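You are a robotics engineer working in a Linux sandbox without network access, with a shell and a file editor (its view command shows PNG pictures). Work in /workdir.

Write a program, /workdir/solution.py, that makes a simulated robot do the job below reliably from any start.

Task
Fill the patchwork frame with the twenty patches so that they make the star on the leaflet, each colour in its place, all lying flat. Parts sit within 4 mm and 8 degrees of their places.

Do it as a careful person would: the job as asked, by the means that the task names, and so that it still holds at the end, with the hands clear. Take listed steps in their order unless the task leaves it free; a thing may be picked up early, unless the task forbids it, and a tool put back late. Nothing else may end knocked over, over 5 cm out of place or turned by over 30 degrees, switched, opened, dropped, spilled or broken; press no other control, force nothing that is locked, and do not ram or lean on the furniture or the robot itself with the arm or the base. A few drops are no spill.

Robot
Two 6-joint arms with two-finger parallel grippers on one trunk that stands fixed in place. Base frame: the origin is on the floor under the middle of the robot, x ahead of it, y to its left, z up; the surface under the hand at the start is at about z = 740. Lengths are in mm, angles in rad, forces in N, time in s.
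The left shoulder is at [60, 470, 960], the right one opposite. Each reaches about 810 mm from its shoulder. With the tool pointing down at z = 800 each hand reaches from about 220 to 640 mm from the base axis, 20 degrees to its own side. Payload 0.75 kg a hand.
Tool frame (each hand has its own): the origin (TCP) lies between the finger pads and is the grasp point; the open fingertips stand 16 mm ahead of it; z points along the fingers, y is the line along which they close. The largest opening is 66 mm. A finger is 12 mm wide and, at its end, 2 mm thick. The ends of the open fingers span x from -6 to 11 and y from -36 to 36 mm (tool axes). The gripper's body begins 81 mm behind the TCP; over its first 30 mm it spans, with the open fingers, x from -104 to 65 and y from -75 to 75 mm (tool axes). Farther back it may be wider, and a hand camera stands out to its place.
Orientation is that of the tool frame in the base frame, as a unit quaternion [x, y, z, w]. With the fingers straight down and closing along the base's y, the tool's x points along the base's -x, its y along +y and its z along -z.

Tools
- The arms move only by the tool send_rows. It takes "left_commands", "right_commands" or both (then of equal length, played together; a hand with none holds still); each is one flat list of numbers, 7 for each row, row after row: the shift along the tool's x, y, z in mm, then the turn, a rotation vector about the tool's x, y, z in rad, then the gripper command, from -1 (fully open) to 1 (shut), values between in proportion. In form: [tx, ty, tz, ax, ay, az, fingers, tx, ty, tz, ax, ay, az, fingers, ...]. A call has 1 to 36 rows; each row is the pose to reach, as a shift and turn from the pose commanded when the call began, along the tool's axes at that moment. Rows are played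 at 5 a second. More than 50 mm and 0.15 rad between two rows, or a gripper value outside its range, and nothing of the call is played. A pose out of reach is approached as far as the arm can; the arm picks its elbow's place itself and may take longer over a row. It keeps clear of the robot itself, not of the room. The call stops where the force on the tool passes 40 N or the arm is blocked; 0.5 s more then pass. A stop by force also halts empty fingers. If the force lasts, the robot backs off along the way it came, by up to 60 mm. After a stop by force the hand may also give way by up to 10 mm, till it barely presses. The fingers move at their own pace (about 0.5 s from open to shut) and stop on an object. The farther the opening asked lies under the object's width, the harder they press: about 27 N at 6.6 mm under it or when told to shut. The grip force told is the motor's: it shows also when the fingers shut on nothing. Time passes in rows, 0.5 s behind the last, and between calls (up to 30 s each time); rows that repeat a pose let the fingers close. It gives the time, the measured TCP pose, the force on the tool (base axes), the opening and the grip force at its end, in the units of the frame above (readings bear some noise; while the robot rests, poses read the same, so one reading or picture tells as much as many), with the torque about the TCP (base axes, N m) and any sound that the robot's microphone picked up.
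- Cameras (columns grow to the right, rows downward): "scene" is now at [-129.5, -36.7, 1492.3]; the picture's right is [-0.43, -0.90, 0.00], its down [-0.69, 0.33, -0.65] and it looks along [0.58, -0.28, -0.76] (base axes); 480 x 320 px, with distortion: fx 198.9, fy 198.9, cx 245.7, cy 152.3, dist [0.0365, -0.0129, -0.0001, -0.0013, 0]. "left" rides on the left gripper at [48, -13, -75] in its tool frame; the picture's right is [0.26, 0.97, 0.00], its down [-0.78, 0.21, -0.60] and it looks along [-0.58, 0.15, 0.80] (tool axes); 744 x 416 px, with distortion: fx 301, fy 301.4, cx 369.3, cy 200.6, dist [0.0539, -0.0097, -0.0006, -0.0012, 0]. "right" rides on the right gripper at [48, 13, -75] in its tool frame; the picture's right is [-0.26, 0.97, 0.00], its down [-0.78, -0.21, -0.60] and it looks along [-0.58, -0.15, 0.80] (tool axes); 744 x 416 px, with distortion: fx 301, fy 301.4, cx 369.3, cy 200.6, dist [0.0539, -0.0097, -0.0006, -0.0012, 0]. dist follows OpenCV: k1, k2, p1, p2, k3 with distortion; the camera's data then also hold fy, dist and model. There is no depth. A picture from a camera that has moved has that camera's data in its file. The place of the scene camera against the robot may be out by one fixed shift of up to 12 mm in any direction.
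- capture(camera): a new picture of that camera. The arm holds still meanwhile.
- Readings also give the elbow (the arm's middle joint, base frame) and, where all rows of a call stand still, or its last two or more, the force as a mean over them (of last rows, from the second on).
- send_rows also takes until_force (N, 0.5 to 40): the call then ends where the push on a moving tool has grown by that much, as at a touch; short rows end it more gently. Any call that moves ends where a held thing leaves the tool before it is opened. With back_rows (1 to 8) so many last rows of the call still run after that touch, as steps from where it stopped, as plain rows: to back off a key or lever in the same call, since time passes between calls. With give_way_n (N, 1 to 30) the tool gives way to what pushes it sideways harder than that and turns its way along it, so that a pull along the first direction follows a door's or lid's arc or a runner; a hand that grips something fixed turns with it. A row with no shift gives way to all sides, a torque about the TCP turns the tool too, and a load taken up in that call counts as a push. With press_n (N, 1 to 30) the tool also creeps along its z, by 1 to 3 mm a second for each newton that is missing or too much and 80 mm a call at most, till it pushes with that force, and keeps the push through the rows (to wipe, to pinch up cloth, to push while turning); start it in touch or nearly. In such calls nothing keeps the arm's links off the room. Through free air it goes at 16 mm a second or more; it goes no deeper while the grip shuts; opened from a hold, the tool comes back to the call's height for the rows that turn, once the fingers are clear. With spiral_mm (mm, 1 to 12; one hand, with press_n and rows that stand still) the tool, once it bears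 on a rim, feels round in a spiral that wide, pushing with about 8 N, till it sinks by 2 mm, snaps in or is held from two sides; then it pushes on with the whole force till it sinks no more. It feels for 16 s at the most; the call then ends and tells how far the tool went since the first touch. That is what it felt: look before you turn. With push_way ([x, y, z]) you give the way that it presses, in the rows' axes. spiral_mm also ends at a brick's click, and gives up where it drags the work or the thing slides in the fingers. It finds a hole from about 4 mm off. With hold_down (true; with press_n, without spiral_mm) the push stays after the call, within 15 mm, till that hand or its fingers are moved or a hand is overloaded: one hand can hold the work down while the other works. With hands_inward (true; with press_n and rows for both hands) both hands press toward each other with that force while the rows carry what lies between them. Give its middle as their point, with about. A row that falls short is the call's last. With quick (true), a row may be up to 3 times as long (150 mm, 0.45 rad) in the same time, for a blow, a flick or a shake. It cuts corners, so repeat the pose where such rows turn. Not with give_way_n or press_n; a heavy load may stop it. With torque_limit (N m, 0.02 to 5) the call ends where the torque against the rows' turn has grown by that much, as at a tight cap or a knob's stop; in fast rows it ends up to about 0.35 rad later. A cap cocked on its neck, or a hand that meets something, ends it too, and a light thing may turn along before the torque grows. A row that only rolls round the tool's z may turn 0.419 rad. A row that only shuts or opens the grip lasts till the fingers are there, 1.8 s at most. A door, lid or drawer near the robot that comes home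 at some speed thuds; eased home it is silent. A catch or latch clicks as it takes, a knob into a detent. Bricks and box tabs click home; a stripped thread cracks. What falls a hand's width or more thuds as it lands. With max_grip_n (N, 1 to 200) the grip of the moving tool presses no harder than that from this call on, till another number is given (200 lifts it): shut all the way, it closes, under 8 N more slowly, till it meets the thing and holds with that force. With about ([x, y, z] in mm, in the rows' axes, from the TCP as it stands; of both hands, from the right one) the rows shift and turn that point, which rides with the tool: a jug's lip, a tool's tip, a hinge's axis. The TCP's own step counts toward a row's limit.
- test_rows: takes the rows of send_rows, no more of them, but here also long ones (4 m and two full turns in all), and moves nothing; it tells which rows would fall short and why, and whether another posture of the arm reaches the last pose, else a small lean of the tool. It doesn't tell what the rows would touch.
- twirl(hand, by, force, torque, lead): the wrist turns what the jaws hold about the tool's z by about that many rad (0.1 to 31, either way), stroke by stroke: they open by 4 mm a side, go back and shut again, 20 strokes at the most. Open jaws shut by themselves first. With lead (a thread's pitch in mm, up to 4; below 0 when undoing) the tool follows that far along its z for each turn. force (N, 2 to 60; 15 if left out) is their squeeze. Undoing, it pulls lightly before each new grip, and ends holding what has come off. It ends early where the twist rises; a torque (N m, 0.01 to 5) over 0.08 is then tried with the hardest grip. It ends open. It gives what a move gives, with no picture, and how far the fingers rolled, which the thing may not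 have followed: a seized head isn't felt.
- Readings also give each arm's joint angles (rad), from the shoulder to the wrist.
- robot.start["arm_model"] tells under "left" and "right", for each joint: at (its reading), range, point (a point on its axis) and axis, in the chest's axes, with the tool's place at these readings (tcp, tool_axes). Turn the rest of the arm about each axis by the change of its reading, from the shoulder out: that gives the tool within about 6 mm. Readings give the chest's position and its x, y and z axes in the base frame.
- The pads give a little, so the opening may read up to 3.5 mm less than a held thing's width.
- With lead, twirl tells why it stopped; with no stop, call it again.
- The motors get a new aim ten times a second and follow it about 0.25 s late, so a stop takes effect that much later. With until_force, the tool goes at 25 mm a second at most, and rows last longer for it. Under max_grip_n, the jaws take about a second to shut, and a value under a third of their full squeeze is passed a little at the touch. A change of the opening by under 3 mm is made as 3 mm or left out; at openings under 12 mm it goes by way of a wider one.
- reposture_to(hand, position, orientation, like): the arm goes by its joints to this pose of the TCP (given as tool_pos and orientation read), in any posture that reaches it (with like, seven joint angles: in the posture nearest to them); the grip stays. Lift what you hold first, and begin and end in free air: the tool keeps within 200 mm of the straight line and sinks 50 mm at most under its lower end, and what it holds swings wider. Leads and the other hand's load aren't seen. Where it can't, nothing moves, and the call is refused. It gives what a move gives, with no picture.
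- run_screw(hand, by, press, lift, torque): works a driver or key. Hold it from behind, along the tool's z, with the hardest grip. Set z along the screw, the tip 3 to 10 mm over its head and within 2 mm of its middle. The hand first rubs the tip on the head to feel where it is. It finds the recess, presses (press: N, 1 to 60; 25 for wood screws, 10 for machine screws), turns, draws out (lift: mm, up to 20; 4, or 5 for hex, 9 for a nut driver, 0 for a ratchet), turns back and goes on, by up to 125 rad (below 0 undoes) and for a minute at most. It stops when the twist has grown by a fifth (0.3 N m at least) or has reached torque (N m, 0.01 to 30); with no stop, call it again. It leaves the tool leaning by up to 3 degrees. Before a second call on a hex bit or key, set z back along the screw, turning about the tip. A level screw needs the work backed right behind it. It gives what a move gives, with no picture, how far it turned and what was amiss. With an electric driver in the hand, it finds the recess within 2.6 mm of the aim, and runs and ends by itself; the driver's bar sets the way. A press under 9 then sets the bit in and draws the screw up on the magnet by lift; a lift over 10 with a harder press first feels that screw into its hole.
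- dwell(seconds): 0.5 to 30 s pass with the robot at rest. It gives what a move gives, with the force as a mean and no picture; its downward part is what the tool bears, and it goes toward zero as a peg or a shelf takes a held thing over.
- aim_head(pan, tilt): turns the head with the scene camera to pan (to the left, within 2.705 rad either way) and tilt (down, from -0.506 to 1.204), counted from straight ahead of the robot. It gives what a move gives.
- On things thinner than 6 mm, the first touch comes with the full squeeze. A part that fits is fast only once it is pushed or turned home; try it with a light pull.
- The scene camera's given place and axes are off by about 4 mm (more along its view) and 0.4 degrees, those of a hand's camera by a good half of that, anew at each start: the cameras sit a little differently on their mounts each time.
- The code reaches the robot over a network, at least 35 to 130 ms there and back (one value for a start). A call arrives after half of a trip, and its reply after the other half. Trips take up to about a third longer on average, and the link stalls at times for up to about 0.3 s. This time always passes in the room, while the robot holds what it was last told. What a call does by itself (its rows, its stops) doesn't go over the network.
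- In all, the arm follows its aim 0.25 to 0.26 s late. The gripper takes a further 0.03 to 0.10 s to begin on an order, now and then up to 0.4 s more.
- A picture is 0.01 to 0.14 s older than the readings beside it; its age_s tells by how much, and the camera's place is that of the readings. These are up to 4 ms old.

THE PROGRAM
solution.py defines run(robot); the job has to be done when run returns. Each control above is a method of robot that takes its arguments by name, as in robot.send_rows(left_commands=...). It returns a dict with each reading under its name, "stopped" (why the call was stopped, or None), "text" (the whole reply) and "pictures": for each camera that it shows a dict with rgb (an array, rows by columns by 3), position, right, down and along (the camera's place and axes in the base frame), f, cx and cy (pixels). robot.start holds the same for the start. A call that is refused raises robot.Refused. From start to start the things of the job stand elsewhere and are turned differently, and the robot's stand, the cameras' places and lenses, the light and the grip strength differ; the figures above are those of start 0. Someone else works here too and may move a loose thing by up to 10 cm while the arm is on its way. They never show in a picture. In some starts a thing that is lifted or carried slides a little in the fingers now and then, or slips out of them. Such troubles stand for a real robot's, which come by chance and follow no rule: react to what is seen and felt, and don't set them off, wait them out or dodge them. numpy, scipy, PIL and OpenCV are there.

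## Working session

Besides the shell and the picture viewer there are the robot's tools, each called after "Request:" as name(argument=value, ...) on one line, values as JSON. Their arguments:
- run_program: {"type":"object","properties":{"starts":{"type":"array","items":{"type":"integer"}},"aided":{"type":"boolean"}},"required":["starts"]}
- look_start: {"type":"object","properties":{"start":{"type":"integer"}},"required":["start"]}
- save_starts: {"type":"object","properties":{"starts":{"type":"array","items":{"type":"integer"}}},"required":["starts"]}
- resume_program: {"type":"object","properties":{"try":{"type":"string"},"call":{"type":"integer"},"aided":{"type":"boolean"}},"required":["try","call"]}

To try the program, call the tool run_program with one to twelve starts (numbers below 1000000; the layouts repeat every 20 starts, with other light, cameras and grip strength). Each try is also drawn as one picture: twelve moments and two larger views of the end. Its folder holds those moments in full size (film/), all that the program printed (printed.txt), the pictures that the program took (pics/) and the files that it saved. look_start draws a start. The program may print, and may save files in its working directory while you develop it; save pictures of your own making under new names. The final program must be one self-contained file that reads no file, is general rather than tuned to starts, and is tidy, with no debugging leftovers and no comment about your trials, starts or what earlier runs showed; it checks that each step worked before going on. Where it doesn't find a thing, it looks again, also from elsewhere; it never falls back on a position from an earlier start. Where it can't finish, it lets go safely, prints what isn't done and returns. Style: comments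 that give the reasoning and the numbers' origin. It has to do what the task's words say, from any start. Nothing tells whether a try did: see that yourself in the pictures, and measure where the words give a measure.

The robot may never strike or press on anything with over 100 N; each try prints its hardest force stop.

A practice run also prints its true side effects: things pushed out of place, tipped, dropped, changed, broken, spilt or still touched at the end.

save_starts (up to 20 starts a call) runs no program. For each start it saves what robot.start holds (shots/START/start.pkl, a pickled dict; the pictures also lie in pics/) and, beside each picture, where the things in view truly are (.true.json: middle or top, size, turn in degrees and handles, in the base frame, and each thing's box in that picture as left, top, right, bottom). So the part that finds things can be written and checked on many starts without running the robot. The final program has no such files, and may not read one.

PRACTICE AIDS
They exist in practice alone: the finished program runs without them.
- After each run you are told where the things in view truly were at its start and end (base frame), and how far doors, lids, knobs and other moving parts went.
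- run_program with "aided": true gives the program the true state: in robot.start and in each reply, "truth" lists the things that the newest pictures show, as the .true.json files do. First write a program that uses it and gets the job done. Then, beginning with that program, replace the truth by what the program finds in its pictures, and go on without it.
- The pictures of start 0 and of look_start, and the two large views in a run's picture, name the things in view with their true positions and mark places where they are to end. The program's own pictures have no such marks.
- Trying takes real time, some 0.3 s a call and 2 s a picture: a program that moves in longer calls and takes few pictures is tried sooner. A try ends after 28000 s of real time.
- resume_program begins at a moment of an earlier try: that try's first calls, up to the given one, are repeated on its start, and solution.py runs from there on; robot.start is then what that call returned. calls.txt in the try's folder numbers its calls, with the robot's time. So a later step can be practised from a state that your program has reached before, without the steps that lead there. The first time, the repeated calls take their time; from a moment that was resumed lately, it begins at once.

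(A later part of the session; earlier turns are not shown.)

View /workdir/v/a.png

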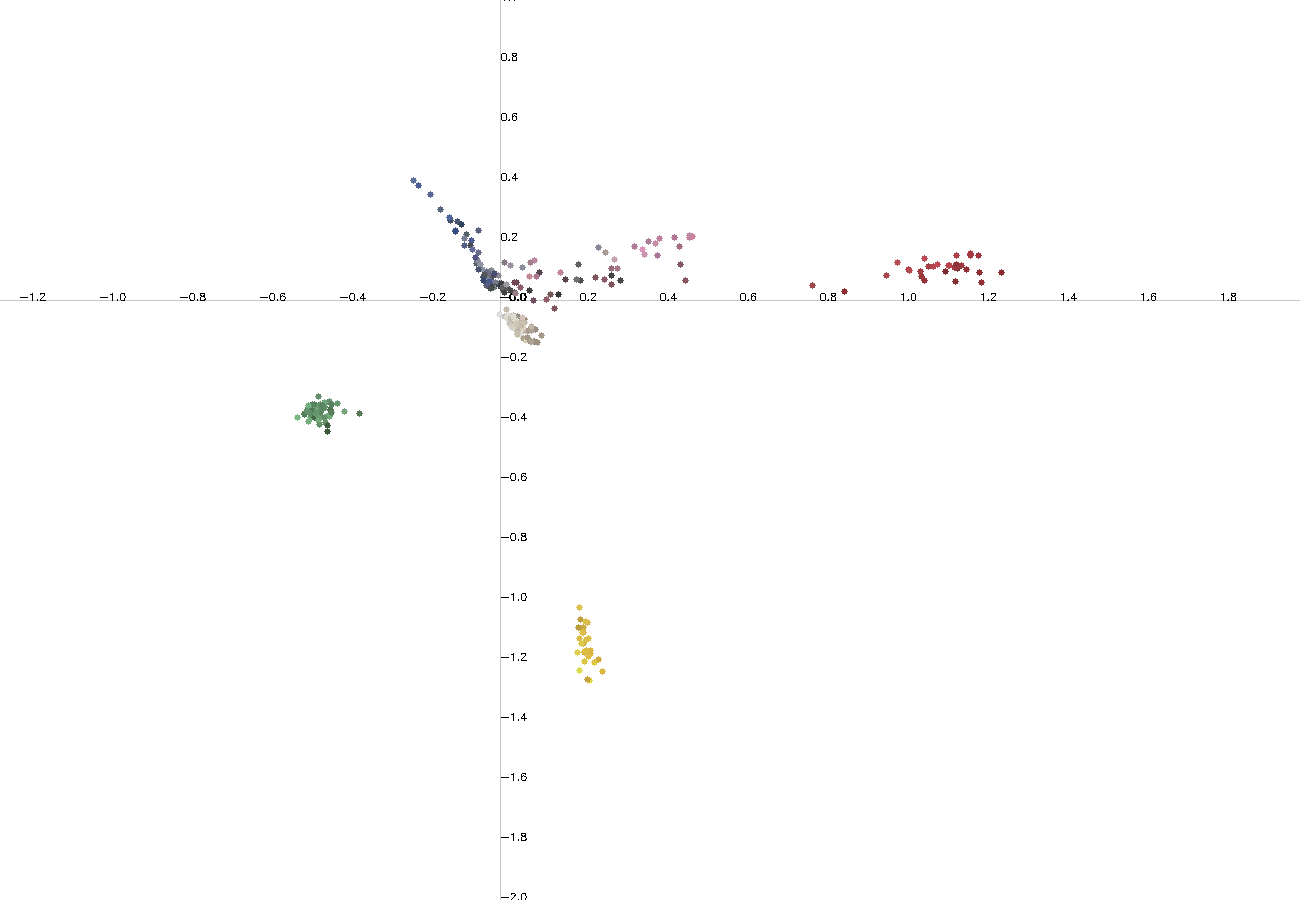

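```bash
cd /workdir && ls && wc -l src/*.py && cat src/a_arm.py
```

```text
an1.py
an2.py
an3.py
an4.py
an5.py
an6.py
an7.py
an8.py
ba1.py
base.py
e1.py
e2.py
e3.py
e4.py
e5.py
e6.py
e7.py
fit0.py
fm0.py
fm1.py
fm2.py
fm3.py
fr1.py
kin.py
ld.py
lib.py
pics
plot.py
runs
sheet.py
shots
solution.py
src
start0
t1.py
t2.py
t3.py
tile.py
top0.py
v
vis.py
  349 src/a_arm.py
  331 src/b_vision.py
  111 src/d_hand.py
   15 src/dev.py
  806 total
import itertools

import cv2
import numpy as np
from scipy.ndimage import gaussian_filter1d, minimum_filter1d
from scipy.optimize import least_squares
from scipy.spatial.transform import Rotation


# ----------------------------------------------------------------------------
# Geometry
# ----------------------------------------------------------------------------

def turn_about(axis, angle):
    """Rotation matrices about x, y or z (axis 0, 1, 2) for any array of angles."""
    angle = np.asarray(angle, float)
    i, j = (axis + 1) % 3, (axis + 2) % 3
    m = np.zeros(angle.shape + (3, 3))
    m[..., axis, axis] = 1
    m[..., i, i] = m[..., j, j] = np.cos(angle)
    m[..., j, i] = np.sin(angle)
    m[..., i, j] = -np.sin(angle)
    return m


def rz(angle):
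    return turn_about(2, angle)


def ry(angle):
    return turn_about(1, angle)


def exp_rot(vector):
    return Rotation.from_rotvec(vector).as_matrix()


def log_rot(matrix):
    return Rotation.from_matrix(matrix).as_rotvec()


def apply(matrix, vector):
    return np.einsum("...ij,...j->...i", matrix, np.asarray(vector, float))


def wrap(angle, period=2 * np.pi):
    return (angle + period / 2) % period - period / 2


def pose(rotation=np.eye(3), position=(0, 0, 0)):
    m = np.eye(4)
    m[:3, :3] = rotation
    m[:3, 3] = position
    return m


def inverse(m):
    return pose(m[:3, :3].T, -m[:3, :3].T @ m[:3, 3])


def carry(m, points):
    return np.asarray(points, float) @ m[:3, :3].T + m[:3, 3]


def flat_pose(x, y, z, yaw):
    return pose(rz(yaw), (x, y, z))


def yaw_of(m):
    return np.arctan2(m[1, 0] - m[0, 1], m[0, 0] + m[1, 1])


def tool_axes(yaw, lean):
    """Tool pointing down, closing line level. The camera looks towards `yaw`;
    a positive lean swings the fingers towards the camera's side, which puts the
    camera on top."""
    return rz(yaw) @ ry(np.pi + np.asarray(lean, float))


def yaw_and_lean(axes):
    yaw = np.arctan2(-axes[0, 1], axes[1, 1])
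    along = rz(-yaw) @ axes[:, 2]
    return yaw, np.arctan2(-along[0], -along[2])


# ----------------------------------------------------------------------------
# One arm: kinematics and motion
# ----------------------------------------------------------------------------

JOINTS = [0, 1, 3, 4, 5, 6]      # the third of the seven listed joints is fixed
FULL_OPENING = 66.0
# Half width of each joint's friction band (rad), from slow steps to and fro.
FRICTION = np.array([4.5, 11.5, 8.0, 2.5, 3.0, 4.5]) * 1e-3
# Scatter of where a joint comes to rest (rad); 3 mrad in the wrist is 0.6 mm at the tip.
SCATTER = np.array([1.3, 2.0, 1.8, 2.7, 3.5, 3.0]) * 1e-3
# Under the arm's weight the shoulder and the elbow rest this far below their aim (rad).
SAG = np.array([0, 16.0, 9.0, 0, 0, 0]) * 1e-3
# Hand cameras in the tool frame, as the robot reports them (position, rotation vector).
MOUNT = {"right": ([47.6, 12.7, -74.8], [-0.447, -0.583, 1.760]),
         "left": ([47.7, -12.4, -74.6], [-0.5445, -0.419, 1.265])}


class Stopped(Exception):
    """A move ended early, on a force or an obstacle."""


class Arm:
    """Joint angles here are in a common sign convention for both arms. `q` is
    what the motors read; the links truly stand at q + offset."""

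    def __init__(self, robot, side):
        self.robot, self.side = robot, side
        self._take_model(robot.start)
        self.given_mount = pose(exp_rot(MOUNT[side][1]), MOUNT[side][0])
        self.offset = np.zeros(6)
        self.mount = self.given_mount.copy()
        self._read(robot.start)
        self.opening = FULL_OPENING
        self.band = np.stack([np.zeros(6), FRICTION], axis=1)
        self._resync()

    def _take_model(self, start):
        """Unwind the given model to its zero pose, where the arm stands straight
        up with axes z, y, y, z, y, z, and read the link lengths off it."""
        model = start["arm_model"][self.side]
        points, axes = np.array(model["point"])[JOINTS], np.array(model["axis"])[JOINTS]
        m, straight, self.sign = np.eye(4), [], np.ones(6)
        for i, angle in enumerate(np.array(model["at"])[JOINTS]):
            straight.append(carry(m, points[i]))
            self.sign[i] = np.sign((m[:3, :3] @ axes[i])[[2, 1, 1, 2, 1, 2][i]])
            r = exp_rot(-angle * axes[i] / np.linalg.norm(axes[i]))
            m = m @ pose(r, points[i] - r @ points[i])
        self.shoulder = straight[1] + start["chest position"]
        self.upper = (straight[2] - straight[1]) * [1, 0, 1]
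        self.fore = straight[4][2] - straight[2][2]
        self.hand = carry(m, model["tcp"])[2] - straight[4][2]
        self.limits = np.sort(np.array(model["range"])[JOINTS] * self.sign[:, None], axis=1)

    def forward(self, q):
        q = np.asarray(q, float)
        upper = rz(q[..., 0]) @ ry(q[..., 1])
        fore = upper @ ry(q[..., 2])
        axes = fore @ rz(q[..., 3]) @ ry(q[..., 4]) @ rz(q[..., 5])
        m = np.zeros(q.shape[:-1] + (4, 4))
        m[..., :3, :3] = axes
        m[..., :3, 3] = (self.shoulder + upper @ self.upper + fore[..., 2] * self.fore
                         + axes[..., 2] * self.hand)
        m[..., 3, 3] = 1
        return m

    def solve(self, position, axes):
        """Elbow-up joint angles for any array of tool poses, and whether each is
        usable: 3 to 5 degrees inside the limits, to leave room for friction and
        small corrections, and with the elbow bent by 20 degrees or more."""
        wrist = position - axes[..., 2] * self.hand - self.shoulder
        out, up = np.hypot(wrist[..., 0], wrist[..., 1]), wrist[..., 2]
        a, b, d = np.linalg.norm(self.upper), self.fore, np.hypot(out, up)
        crank = np.arctan2(self.upper[0], self.upper[2])
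        bend = np.arccos(np.clip((d * d - a * a - b * b) / (2 * a * b), -1, 1))
        q1 = np.arctan2(wrist[..., 1], wrist[..., 0])
        q2 = np.arctan2(out, up) - np.arctan2(b * np.sin(bend), a + b * np.cos(bend)) - crank
        q3 = bend + crank
        m = np.swapaxes(rz(q1) @ ry(q2 + q3), -1, -2) @ axes
        q = np.stack([q1, q2, q3, np.arctan2(m[..., 1, 2], m[..., 0, 2]),
                      np.arccos(np.clip(m[..., 2, 2], -1, 1)),
                      np.arctan2(m[..., 2, 1], -m[..., 2, 0])], axis=-1) - self.offset
        return q, bend

    def within_reach(self, position, axes, slack=1.0):
        q, bend = self.solve(position, axes)
        margin = slack * np.array([0.05, 0.05, 0.05, 0.05, 0.05, 0.1])
        inside = (q > self.limits[:, 0] + margin) & (q < self.limits[:, 1] - margin)
        return (inside.all(axis=-1) & (bend > 0.25 + 0.13 * slack)
                & (q[..., 4] > 0.4) & (np.abs(q[..., 3]) < 1.4))

    def jacobian(self, q, point=(0, 0, 0)):
        """Shift of a point of the tool and turn of the tool, per joint."""
        h = 1e-5
        m = self.forward(np.vstack([q, q + h * np.eye(6)]))
        p = m[:, :3, :3] @ np.asarray(point, float) + m[:, :3, 3]
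        return np.hstack([p[1:] - p[0], log_rot(m[1:, :3, :3] @ m[0, :3, :3].T)]).T / h

    def match(self, q, tool, turn_sigma):
        """The angles are told to 1 mrad only (0.5 mm at the hand), poses more
        finely: adjust q to a pose that was told."""
        now = self.forward(q)
        weight = 1 / np.array([0.05] * 3 + [turn_sigma] * 3)
        miss = np.r_[tool[:3, 3] - now[:3, 3], log_rot(tool[:3, :3] @ now[:3, :3].T)] * weight
        j = self.jacobian(q) * weight[:, None]
        return q + np.linalg.solve(j.T @ j + np.eye(6) / 2e-3 ** 2, j.T @ miss)

    def _read(self, reply):
        told = pose(Rotation.from_quat(reply[self.side + "_orientation"]).as_matrix(),
                    reply[self.side + "_tool_pos"])
        q = np.array(reply[self.side + "_joint angles"])[JOINTS] * self.sign
        self.q = self.match(q, told, 1e-3)
        self.width = reply[self.side + "_width"]

    def _resync(self):
        """The robot's commanded pose is not told; after a stop it is about where
        the arm stands."""
        self.commanded = self.q - SAG
        self.band[:, 0] = SAG
        self.band_cov = np.array([np.diag([w * w, (0.2 * w) ** 2]) for w in FRICTION])

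    @property
    def tool(self):
        return self.forward(self.q + self.offset)

    def _play(self, aims, opening=None, **options):
        """Command a list of joint angles, one a row; steps too long for a row are split."""
        self.opening = self.opening if opening is None else opening
        path = [self.commanded]
        for aim in aims:
            step = inverse(self.forward(path[-1])) @ self.forward(aim)
            parts = max(np.linalg.norm(step[:3, 3]) / 46, np.linalg.norm(log_rot(step[:3, :3])) / 0.14)
            path += list(np.linspace(path[-1], aim, int(parts) + 2)[1:])
        poses, first = self.forward(path), 1
        while first < len(path):
            # Rows are relative to the call's start: keep each call under half a turn.
            origin, rows = inverse(self.forward(self.commanded)), []
            for i in range(first, min(first + 36, len(path))):
                step = origin @ poses[i]
                turn = log_rot(step[:3, :3])
                if rows and np.linalg.norm(turn) > 2.8:
                    break
                rows += [*step[:3, 3], *turn, 1 - 2 * self.opening / FULL_OPENING]
            first += len(rows) // 7
            reply = self.robot.send_rows(**{self.side + "_commands": [float(v) for v in rows]}, **options)
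            self._read(reply)
            self.commanded = path[first - 1]
            if reply["stopped"] or any("out of reach" in key for key in reply):
                self._resync()
                raise Stopped(reply["stopped"] or "out of reach")

    def _learn_friction(self, before, aim, way):
        """A joint that has moved rests at aim + bias - way * half width. A small
        Kalman filter per joint follows both as the posture changes."""
        moved = self.q - before
        travel = min(np.abs(moved[:3]).sum() + 0.2 * np.abs(moved[3:]).sum(), 0.6)
        for j in range(6):
            cov = self.band_cov[j] + np.diag([(0.3e-3 + 5e-3 * travel) ** 2, (1.5e-3 * travel) ** 2])
            if way[j]:
                h = np.array([1.0, -way[j]])
                miss = self.q[j] - aim[j] - h @ self.band[j]
                # A joint that stayed put only tells that its band is wider than the push.
                if moved[j] * way[j] > 0.7e-3 or miss * way[j] < 0:
                    gain = cov @ h / (h @ cov @ h + SCATTER[j] ** 2)
                    self.band[j] += gain * np.clip(miss, -0.02, 0.02)
                    cov = cov - np.outer(gain, h @ cov)
            self.band_cov[j] = cov
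        self.band[:, 1] = np.clip(self.band[:, 1], 0.4 * FRICTION, 2 * FRICTION)

    def drive(self, path, opening=None, learn=True):
        """Follow motor angles. Each joint is led by its friction; at the end the
        command returns to the middle of the band, so that nothing creeps on."""
        before = self.q.copy()
        path = np.vstack([before, path])
        steps = np.diff(path, axis=0)
        way, aims = np.zeros(6), []
        for target, step in zip(path[1:], steps):
            way = np.where(np.abs(step) > 1e-4, np.sign(step), way)
            aims.append(target - self.band[:, 0] + way * self.band[:, 1])
        rest = path[-1] - self.band[:, 0]
        self._play(aims + [aims[-1]] * 2 + [rest], opening)
        if learn:
            # Only joints that did not just turn back have surely reached the band's edge.
            steady = np.abs(path[-1] - path[max(0, len(path) - 5)]) >= 0.8 * np.abs(steps[-4:]).sum(axis=0)
            self._learn_friction(before, aims[-1], way * steady)

    def _cylinder(self, tool):
        """Radius and bearing from the shoulder, height, spin of the hand against
        that bearing, and lean. Paths straight in these never wind the last joint
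        past its end."""
        out = tool[:3, 3] - self.shoulder
        bearing = np.arctan2(out[1], out[0])
        yaw, lean = yaw_and_lean(tool[:3, :3])
        roll = self.solve(tool[:3, 3], tool[:3, :3])[0][5] + self.offset[5]
        return np.array([np.hypot(out[0], out[1]), bearing, tool[2, 3],
                         -roll + wrap(yaw - bearing + roll), lean])

    def _from_cylinder(self, c):
        position = np.stack([self.shoulder[0] + c[:, 0] * np.cos(c[:, 1]),
                             self.shoulder[1] + c[:, 0] * np.sin(c[:, 1]), c[:, 2]], axis=1)
        return position, tool_axes(c[:, 1] + c[:, 3], c[:, 4])

    def route(self, stops, start=None, stride=36.0):
        """Motor angles along a path through tool poses, at most `stride` mm and
        0.11 rad a row, slower at the end."""
        start = self.tool if start is None else start
        path = []
        for a, b in zip([start] + stops[:-1], stops):
            ca, cb = self._cylinder(a), self._cylinder(b)
            c = ca + np.linspace(0, 1, 200)[:, None] * (cb - ca)
            for _ in range(60):
                position, axes = self._from_cylinder(c)
                short = self.solve(position, axes)
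                short = (short[1] < 0.27) | (short[0][:, 1] > self.limits[1, 1] - 0.02)
                if not short.any():
                    break
                c[short, 0] -= 3
            # The little that yaw and lean do not describe is blended in along the way.
            rest = [log_rot(m[:3, :3] @ r.T) for m, r in ((a, axes[0]), (b, axes[-1]))]
            axes = exp_rot(rest[0] + np.linspace(0, 1, 200)[:, None] * (rest[1] - rest[0])) @ axes
            turns = np.linalg.norm(log_rot(axes[1:] @ np.swapaxes(axes[:-1], 1, 2)), axis=1)
            length = np.r_[0, np.cumsum(np.maximum(
                np.linalg.norm(np.diff(position, axis=0), axis=1) / stride, turns / 0.11))]
            marks = np.linspace(0, length[-1], int(length[-1]) + 2)[1:]
            if b is stops[-1] and length[-1] > 0.3:
                marks = np.insert(marks, -1, marks[-1] - 0.25 * marks[0])
            picks = np.minimum(np.searchsorted(length, marks - 1e-9), 199)
            path += list(self.solve(position[picks], axes[picks])[0])
        return np.clip(path, self.limits[:, 0] + 0.025, self.limits[:, 1] - 0.025)

    def travel(self, *stops, opening=None, stride=36.0):
        self.drive(self.route(list(stops), stride=stride), opening)

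    def nudge(self, target, point, hold_height=False, stride=4.0, learn=True):
        """Bring a point of the tool to its place at `target` with few joints. The
        shoulder's pitch gives the height and the wrist the rest: the wrist's
        friction band is 1 mm at the fingertips against 3 mm for the big joints,
        and 1 mm sideways costs only a quarter degree of lean."""
        now = self.tool
        miss = np.r_[carry(target, point) - carry(now, point), log_rot(target[:3, :3] @ now[:3, :3].T)]
        j = self.jacobian(self.q + self.offset, point)
        rows, joints = ([0, 1, 5], [3, 4, 5]) if hold_height else ([0, 1, 2, 5], [1, 3, 4, 5])
        step = np.zeros(6)
        step[joints] = np.linalg.solve(j[np.ix_(rows, joints)], miss[rows])
        if np.linalg.norm((miss - j @ step)[3:5]) > 0.017:
            step = np.linalg.solve(j, miss)
        step[np.abs(step) < [4e-4, 4e-4, 4e-4, 5e-4, 5e-4, 3e-3]] = 0
        count = int(max(np.linalg.norm(miss[:3]) / stride, np.abs(step).max() / 0.06)) + 1
        path = self.q + np.linspace(0, 1, count + 1)[1:, None] * step
        self.drive(np.clip(path, self.limits[:, 0] + 0.015, self.limits[:, 1] - 0.015), learn=learn)

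    def settle(self, target, point, across=0.4, height=0.8, tries=5):
        """Nudge until the readings put the point within the tolerances."""
        for _ in range(tries + 1):
            now = self.tool
            miss = carry(target, point) - carry(now, point)
            twist = abs(log_rot(target[:3, :3] @ now[:3, :3].T)[2])
            if np.hypot(*miss[:2]) < across and abs(miss[2]) < height and twist < 0.02 * across:
                return True
            if _ < tries:
                self.nudge(target, point, hold_height=abs(miss[2]) < height)
        return False

    def fingers(self, opening, rows=3, **options):
        self._play([self.commanded] * rows, opening, **options)
```

```bash
cd /workdir && cat src/b_vision.py
```

```text
# ----------------------------------------------------------------------------
# Pictures and edge fitting
# ----------------------------------------------------------------------------

TABLE_Z = 740.0
# The finger on the tool's +y side, fully shut, as two convex pieces (mm, tool frame),
# triangulated from the hand cameras' pictures at several openings.
FINGER = (np.array([(7.5, 0, 16.3), (-2.5, 0, 16.3), (7.5, 2, 16.3), (-2.5, 2, 16.3),
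                    (20.5, 28.5, -45), (-23, 6, -45), (19, 5.5, -45)]),
          np.array([(15, 6, -33), (25, 28, -44), (27, 44, -60), (0, 6, -30), (-42, 6, -60), (0, 60, -60)]))


def finger_pieces(opening):
    return [(piece + [0, opening / 2, 0]) * [1, side, 1] for piece in FINGER for side in (-1, 1)]


def disc(radius):
    return cv2.getStructuringElement(cv2.MORPH_ELLIPSE, (2 * int(radius) + 1,) * 2)


def grow(mask, radius):
    return cv2.dilate(mask.astype(np.uint8), disc(radius)) > 0


def ramp(value, zero, one):
    return np.clip((value - zero) / (one - zero), 0, 1)


def sample(image, pixels):
    """Bilinear lookup at an array of (column, row); zero outside the image."""
    flat = np.asarray(pixels, np.float32).reshape(len(pixels), -1, 2)
    values = cv2.remap(image.astype(np.float32, copy=False), flat, None, cv2.INTER_LINEAR)
    return values.reshape(np.shape(pixels)[:-1] + image.shape[2:])


def fill_hull(image, pixels, value):
    hull = cv2.convexHull(np.round(np.clip(pixels, -5e3, 5e3) * 16).astype(np.int32))
    cv2.fillConvexPoly(image, hull, value, shift=4)


class Picture:
    """An undistorted picture. `place` is the camera's pose in the base frame and
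    `clear` marks the pixels that show the room and not the fingers."""

    def __init__(self, told):
        self.focal = np.array([told["f"], told.get("fy", told["f"])])
        self.centre = np.array([told["cx"], told["cy"]])
        k = np.array([[self.focal[0], 0, self.centre[0]], [0, self.focal[1], self.centre[1]], [0, 0, 1]])
        self.shape = told["rgb"].shape[:2]
        source, _ = cv2.initUndistortRectifyMap(k, np.array(told.get("dist", [0] * 5), float), None, k,
                                                self.shape[::-1], cv2.CV_32FC2)
        self.rgb = cv2.remap(told["rgb"].astype(np.float32), source, None, cv2.INTER_LINEAR,
                             borderMode=cv2.BORDER_REPLICATE)
        self.clear = ((source > 1) & (source < np.array(self.shape[::-1]) - 2)).all(axis=-1)
        axes = Rotation.from_matrix(np.transpose([told["right"], told["down"], told["along"]]))
        self.place = pose(axes.as_matrix(), told["position"])

    def pixels(self, points, place=None):
        seen = carry(inverse(self.place if place is None else place), points)
        return seen[..., :2] / np.maximum(seen[..., 2:], 1) * self.focal + self.centre

    def on_plane(self, pixels, z):
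        flat = (np.asarray(pixels, float) - self.centre) / self.focal
        rays = np.concatenate([flat, np.ones_like(flat[..., :1])], axis=-1) @ self.place[:3, :3].T
        return self.place[:3, 3] + rays * (z - self.place[2, 3]) / np.minimum(rays[..., 2:], -1e-3)

    def hide_fingers(self, mount, opening, margin):
        fingers = np.zeros(self.shape, np.uint8)
        for piece in finger_pieces(opening):
            fill_hull(fingers, self.pixels(piece, mount), 1)
        self.clear &= ~grow(fingers, margin)

    def table_white(self, middle, radius):
        """The table is the brightest large surface around the work, and nearly neutral."""
        rows, columns = np.mgrid[:self.shape[0]:3, :self.shape[1]:3]
        ground = self.on_plane(np.stack([columns, rows], axis=-1), TABLE_Z)
        near = (np.linalg.norm(ground[..., :2] - middle, axis=-1) < radius) & self.clear[::3, ::3]
        colours = self.rgb[::3, ::3][near if near.sum() > 100 else self.clear[::3, ::3]]
        level = colours.min(axis=1)
        return np.median(colours[level > 0.85 * np.percentile(level, 95)], axis=0)

    def balance(self, white):
        """Colours relative to the table's white. Shade leaves the two log ratios
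        nearly as they are; the constant keeps grain in the dark from passing for colour."""
        self.colour = self.rgb / white.astype(np.float32)
        smooth = cv2.GaussianBlur(self.colour, (0, 0), 0.8)
        self.light = smooth.mean(axis=-1)
        logs = np.log(smooth + 0.04)
        self.redness = logs[..., 0] - logs[..., 1]
        self.blueness = logs[..., 2] - logs[..., 1]

    def wood(self):
        warmth = self.redness - self.blueness
        share = self.redness / np.maximum(warmth, 0.1)
        return (ramp(warmth, 0.35, 0.55) * ramp(warmth, 1.35, 1.15)
                * ramp(share, 0.15, 0.25) * ramp(share, 0.75, 0.6))


def ground_grid(x_range, y_range, step, z):
    x, y = np.meshgrid(np.arange(*x_range, step), np.arange(*y_range, step), indexing="ij")
    return np.stack([x, y, np.full(x.shape, float(z))], axis=-1)


def moved_by(place, change):
    """A pose shifted and turned (six numbers) in its own axes."""
    return place @ pose(exp_rot(change[3:]), change[:3])


def difference(place, other):
    step = inverse(place) @ other
    return np.r_[step[:3, 3], log_rot(step[:3, :3])]


class Edges:
    """Points on the model's edges (in the thing's own frame), with the direction of
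    the edge and the direction that points out of the thing."""

    def __init__(self, segments, spacing):
        rows = []
        for a, b, outward, kind in segments:
            length = np.linalg.norm(b - a)
            count = max(int(length / spacing), 1)
            rows += [(a + (b - a) * (i + 0.5) / count, (b - a) / length, outward, kind) for i in range(count)]
        self.points, self.along, self.outward, self.kind = (np.array(column) for column in zip(*rows))

    def profiles(self, picture, place, reach):
        """Where each point falls in the picture, its outward normal there, the offsets
        along that normal, and pixels to sample: per point, offset and step along the edge."""
        at = picture.pixels(carry(place, self.points))
        along = picture.pixels(carry(place, self.points + self.along)) - at
        along /= np.linalg.norm(along, axis=1, keepdims=True) + 1e-9
        normal = along[:, ::-1] * [-1, 1]
        outward = picture.pixels(carry(place, self.points + self.outward)) - at
        normal *= np.sign((outward * normal).sum(axis=1, keepdims=True))
        offsets = np.arange(-reach - 6, reach + 6.1, 0.5)
        strips = (at[:, None, None] + offsets[:, None, None] * normal[:, None, None]
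                  + np.arange(-2, 3)[:, None] * along[:, None, None])
        return at, normal, offsets, strips


def shifted(profiles, steps):
    return np.roll(profiles, -steps, axis=1)


def step_response(colours, likeness):
    """High where the colour changes sharply and the thing's own colour lies on the inner
    side only. The colour change alone sets the exact position: it isn't biased by blur."""
    slope = np.linalg.norm(gaussian_filter1d(colours, 2, axis=1, order=1), axis=-1)
    slope /= colours.mean(axis=(1, 2))[:, None] + 0.1
    inner = np.mean([shifted(likeness, -k) for k in range(4, 10)], axis=0)
    outer = np.mean([shifted(likeness, k) for k in range(4, 12)], axis=0)
    return slope / (slope + 0.05) * ramp(inner - outer, 0.1, 0.45), slope


def strongest(response, sharp, offsets, reach):
    """Offset and strength of each profile's best peak, with a mild liking for near ones."""
    peak = (sharp >= shifted(sharp, 1)) & (sharp > shifted(sharp, -1)) & (np.abs(offsets) <= reach)
    score = np.where(peak, response, 0)
    best, i = (score * (1 - 0.4 * (offsets / reach) ** 2)).argmax(axis=1).clip(1, len(offsets) - 2), np.arange(len(score))
    a, b, c = sharp[i, best - 1], sharp[i, best], sharp[i, best + 1]
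    return offsets[best] + 0.25 * (a - c) / np.minimum(a - 2 * b + c, -1e-9), score[i, best]


class Fit:
    """A pose found in one picture, its covariance, the number of edge points that
    agree with it and their share of those that should be visible."""

    def __init__(self, place, covariance, hits, share):
        self.place, self.covariance, self.hits, self.share = place, covariance, hits, share


def fit_edges(picture, prior, sigma, measure, reaches, start=None):
    """Move a pose until the model's edges lie on the picture's, with a shrinking search
    range. `measure(place, reach)` gives model points, their pixels, normals, weights
    and the number of points that were looked at."""
    place, covariance, hits, looked = prior if start is None else start, np.diag(sigma ** 2), 0, 0
    for reach in reaches:
        points, found, normal, weight, looked = measure(place, reach)
        if len(points) < 6:
            return Fit(place, np.diag(sigma ** 2), 0, 0.0)
        for scale in np.array([0.6, 0.4, 0.3, 0.2, 0.2, 0.2]) * reach:
            at = picture.pixels(carry(place, points))
            miss = ((found - at) * normal).sum(axis=1)
            slopes = np.stack([((picture.pixels(carry(moved_by(place, 1e-4 * e), points)) - at) * normal).sum(axis=1)
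                               for e in np.eye(6)], axis=1) / 1e-4
            # Neighbouring points share their errors, so each counts as one of 1 px at best.
            w = weight / (1 + (miss / scale) ** 2) ** 2 / max(1, scale) ** 2
            covariance = np.linalg.inv(slopes.T @ (slopes * w[:, None]) + np.diag(sigma ** -2))
            place = moved_by(place, covariance @ (slopes.T @ (w * miss) - difference(prior, place) / sigma ** 2))
        hits = int((np.abs(miss) < 1.2).sum())
    return Fit(place, covariance, hits, hits / max(looked, 1))


# ----------------------------------------------------------------------------
# The frame
# ----------------------------------------------------------------------------

# Measured in the hand cameras' pictures (mm). The frame's origin is the middle of its floor.
FLOOR_Z = 748.0
CELL = 40.0
INNER, OUTER, RIM = 80.35, 95.0, 7.3
RIM_EDGE, GRID_LINE = 0, 1


def frame_edges(eye):
    """The rim's outline as seen from `eye` (frame coordinates), and the floor's grid."""
    segments = []
    for quarter in range(4):
        turn = rz(quarter * np.pi / 2)
        out = (turn.T @ eye)[0]
        lines = [(OUTER, RIM if out < OUTER else TABLE_Z - FLOOR_Z, OUTER - 2, 1, RIM_EDGE),
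                 (INNER, 0 if out < INNER else RIM, INNER - 2, -1, RIM_EDGE)]
        segments += [(turn @ [x, -half, z], turn @ [x, half, z], turn @ [side, 0, 0], kind)
                     for x, z, half, side, kind in lines]
        if quarter < 2:
            segments += [(turn @ [x, y + 3, 0], turn @ [x, y + CELL - 3, 0], turn[:, 0], GRID_LINE)
                         for x in (-CELL, 0, CELL) for y in np.arange(-2, 2) * CELL]
    return Edges(segments, 3.0)


def rim_pieces():
    return [np.array(list(itertools.product((INNER, OUTER), (-OUTER, OUTER), (0, RIM)))) @ rz(quarter * np.pi / 2).T
            for quarter in range(4)]


def search_frame(picture, middle, radius):
    """Slide a square ring over the wood-coloured parts of the picture, seen from above.
    Gives the best pose and how well the visible part of the ring is filled (0 to 1)."""
    step, half = 3.0, 111.0
    grid = ground_grid(middle[0] + np.array([-1, 1]) * (radius + half),
                       middle[1] + np.array([-1, 1]) * (radius + half), step, FLOOR_Z + RIM / 2)
    pixels = picture.pixels(grid)
    clear = sample(picture.clear, pixels)
    wood = sample(picture.wood(), pixels) * clear
    local = ground_grid((-half, half + 1), (-half, half + 1), step, 0)
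    best = (-np.inf, None, 0.0)
    for yaw in np.radians(np.arange(-45, 45, 3.0)):
        out = np.abs(local @ rz(yaw)).max(axis=-1)
        ring = ((out > INNER) & (out < OUTER)).astype(np.float32)
        beside = ((out < INNER - 10) | ((out > OUTER + 8) & (out < half))).astype(np.float32)
        on, visible = (cv2.matchTemplate(image, ring / ring.sum(), cv2.TM_CCORR) for image in (wood, clear))
        off = cv2.matchTemplate(wood, beside / beside.sum(), cv2.TM_CCORR)
        score = on - 0.25 * visible - 2 * off
        i, j = np.unravel_index(score.argmax(), score.shape)
        if score[i, j] > best[0]:
            x, y, _ = grid[i, j] + half
            best = (score[i, j], flat_pose(x, y, FLOOR_Z, yaw), (on[i, j] - 2 * off[i, j]) / max(visible[i, j], 0.3))
    return best[1:]


def fit_frame(picture, prior, sigma, reaches, hidden=None, start=None):
    clear = picture.clear if hidden is None else picture.clear & ~hidden
    layers = np.dstack([picture.colour, picture.wood()])

    def measure(place, reach):
        edges = frame_edges(carry(inverse(place), picture.place[:3, 3]))
        at, normal, offsets, strips = edges.profiles(picture, place, reach)
        profiles = sample(layers, strips).mean(axis=2)
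        usable = sample(clear, strips[:, :, 2]) > 0.99
        usable &= shifted(usable, 6) & shifted(usable, -6)
        response, sharp = step_response(profiles[..., :3], profiles[..., 3])
        # The grid is thin dark lines; they all look alike, so they join in only at the end.
        dip = gaussian_filter1d(np.log(profiles[..., :3].mean(axis=-1) + 0.03), 2, axis=1, order=2)
        line = (edges.kind == GRID_LINE)[:, None]
        response = np.where(line, np.maximum(dip, 0) / (np.abs(dip) + 0.01) * (profiles[..., 3] < 0.5), response)
        offset, strength = strongest(response * usable, np.where(line, dip, sharp), offsets, reach)
        looked = usable[:, len(offsets) // 2] & (~line[:, 0] | (reach < 9))
        good = looked & (strength > 0.25)
        return (edges.points[good], (at + offset[:, None] * normal)[good], normal[good],
                np.where(line[good, 0], 1.0, 0.5), looked.sum())

    return fit_edges(picture, prior, sigma, measure, reaches, start)


# ----------------------------------------------------------------------------
# The table: trays and leaflet, from the scene camera
# ----------------------------------------------------------------------------

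TRAY_Z = 744.0
TRAY_HALF = np.array([157.0, 124.0])
LEAFLET_LEAN = 0.2     # it stands leaning back; mm per mm of height, on the safe side


class Table:
    """Where the trays lie, where the top is bare, and from which x on the leaflet is in the way."""

    STEP = 5.0

    def __init__(self, picture, frame):
        self.grid = ground_grid((100, 1000), (-900, 700), self.STEP, TABLE_Z)
        pixels = picture.pixels(self.grid)
        light, warmth = sample(picture.light, pixels), sample(picture.redness - picture.blueness, pixels)
        near_frame = np.abs(carry(inverse(frame), self.grid)[..., :2]).max(axis=-1) < OUTER + 8
        self.trays = self._find_trays(light, frame)
        self.bare = (light > 0.75) | near_frame
        # The leaflet's pictures are warm-coloured areas larger than any patch. Seen on the
        # table's plane they begin at its foot, behind a white border of 20 mm.
        middle = np.mean([tray[1, 3] for tray in self.trays] or [frame[1, 3]])
        printed = ((warmth > 0.12) & (light > 0.3) & ~near_frame & (self.tray_depth(self.grid) < -5)
                   & (self.grid[..., 0] > frame[0, 3]) & (np.abs(self.grid[..., 1] - middle) < 320))
        _, labels, stats, _ = cv2.connectedComponentsWithStats(printed.astype(np.uint8))
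        printed &= stats[labels, cv2.CC_STAT_AREA] * self.STEP ** 2 > 4500
        self.fence = minimum_filter1d(np.where(printed, self.grid[..., 0], 780).min(axis=0), 25) - 20

    def _find_trays(self, light, frame):
        """One on each side of the frame: a rectangle whose four sides are all darker within than without."""
        local = ground_grid((-200, 201), (-200, 201), self.STEP, 0)
        found = {}
        for yaw in np.radians(np.arange(-16, 17, 1.0)):
            turned, score = (local @ rz(yaw))[..., :2], 0
            for axis, sign in itertools.product((0, 1), (-1, 1)):
                out = sign * turned[..., axis] - TRAY_HALF[axis]
                side = out * np.exp(-(out / 9) ** 2) * (np.abs(turned[..., 1 - axis]) < TRAY_HALF[1 - axis] - 10)
                contrast = cv2.filter2D(light, -1, 2 * side / np.abs(side).sum())
                score = score + np.sqrt(np.maximum(contrast, 0))
            for sign in (-1, 1):
                beside = (np.abs(self.grid[..., :2] - frame[:2, 3] - [0, sign * 260]) < [200, 150]).all(axis=-1)
                at = np.unravel_index(np.where(beside, score, 0).argmax(), score.shape)
                if score[at] > found.get(sign, (0.8,))[0]:
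                    found[sign] = score[at], flat_pose(*self.grid[at][:2], TRAY_Z, yaw)
        return [tray for _, tray in found.values()]

    def tray_depth(self, points):
        """How far points lie inside a tray's outline; negative outside."""
        return np.max([(TRAY_HALF - np.abs(carry(inverse(tray), points)[..., :2])).min(axis=-1)
                       for tray in self.trays] or [np.full(np.shape(points)[:-1], -1e3)], axis=0)

    def room(self, points):
        """How far points lie in front of the leaflet."""
        strip = np.clip((points[..., 1] - self.grid[0, 0, 1]) / self.STEP, 0, len(self.fence) - 1).astype(int)
        return self.fence[strip] + LEAFLET_LEAN * (points[..., 2] - TABLE_Z) - points[..., 0]
```

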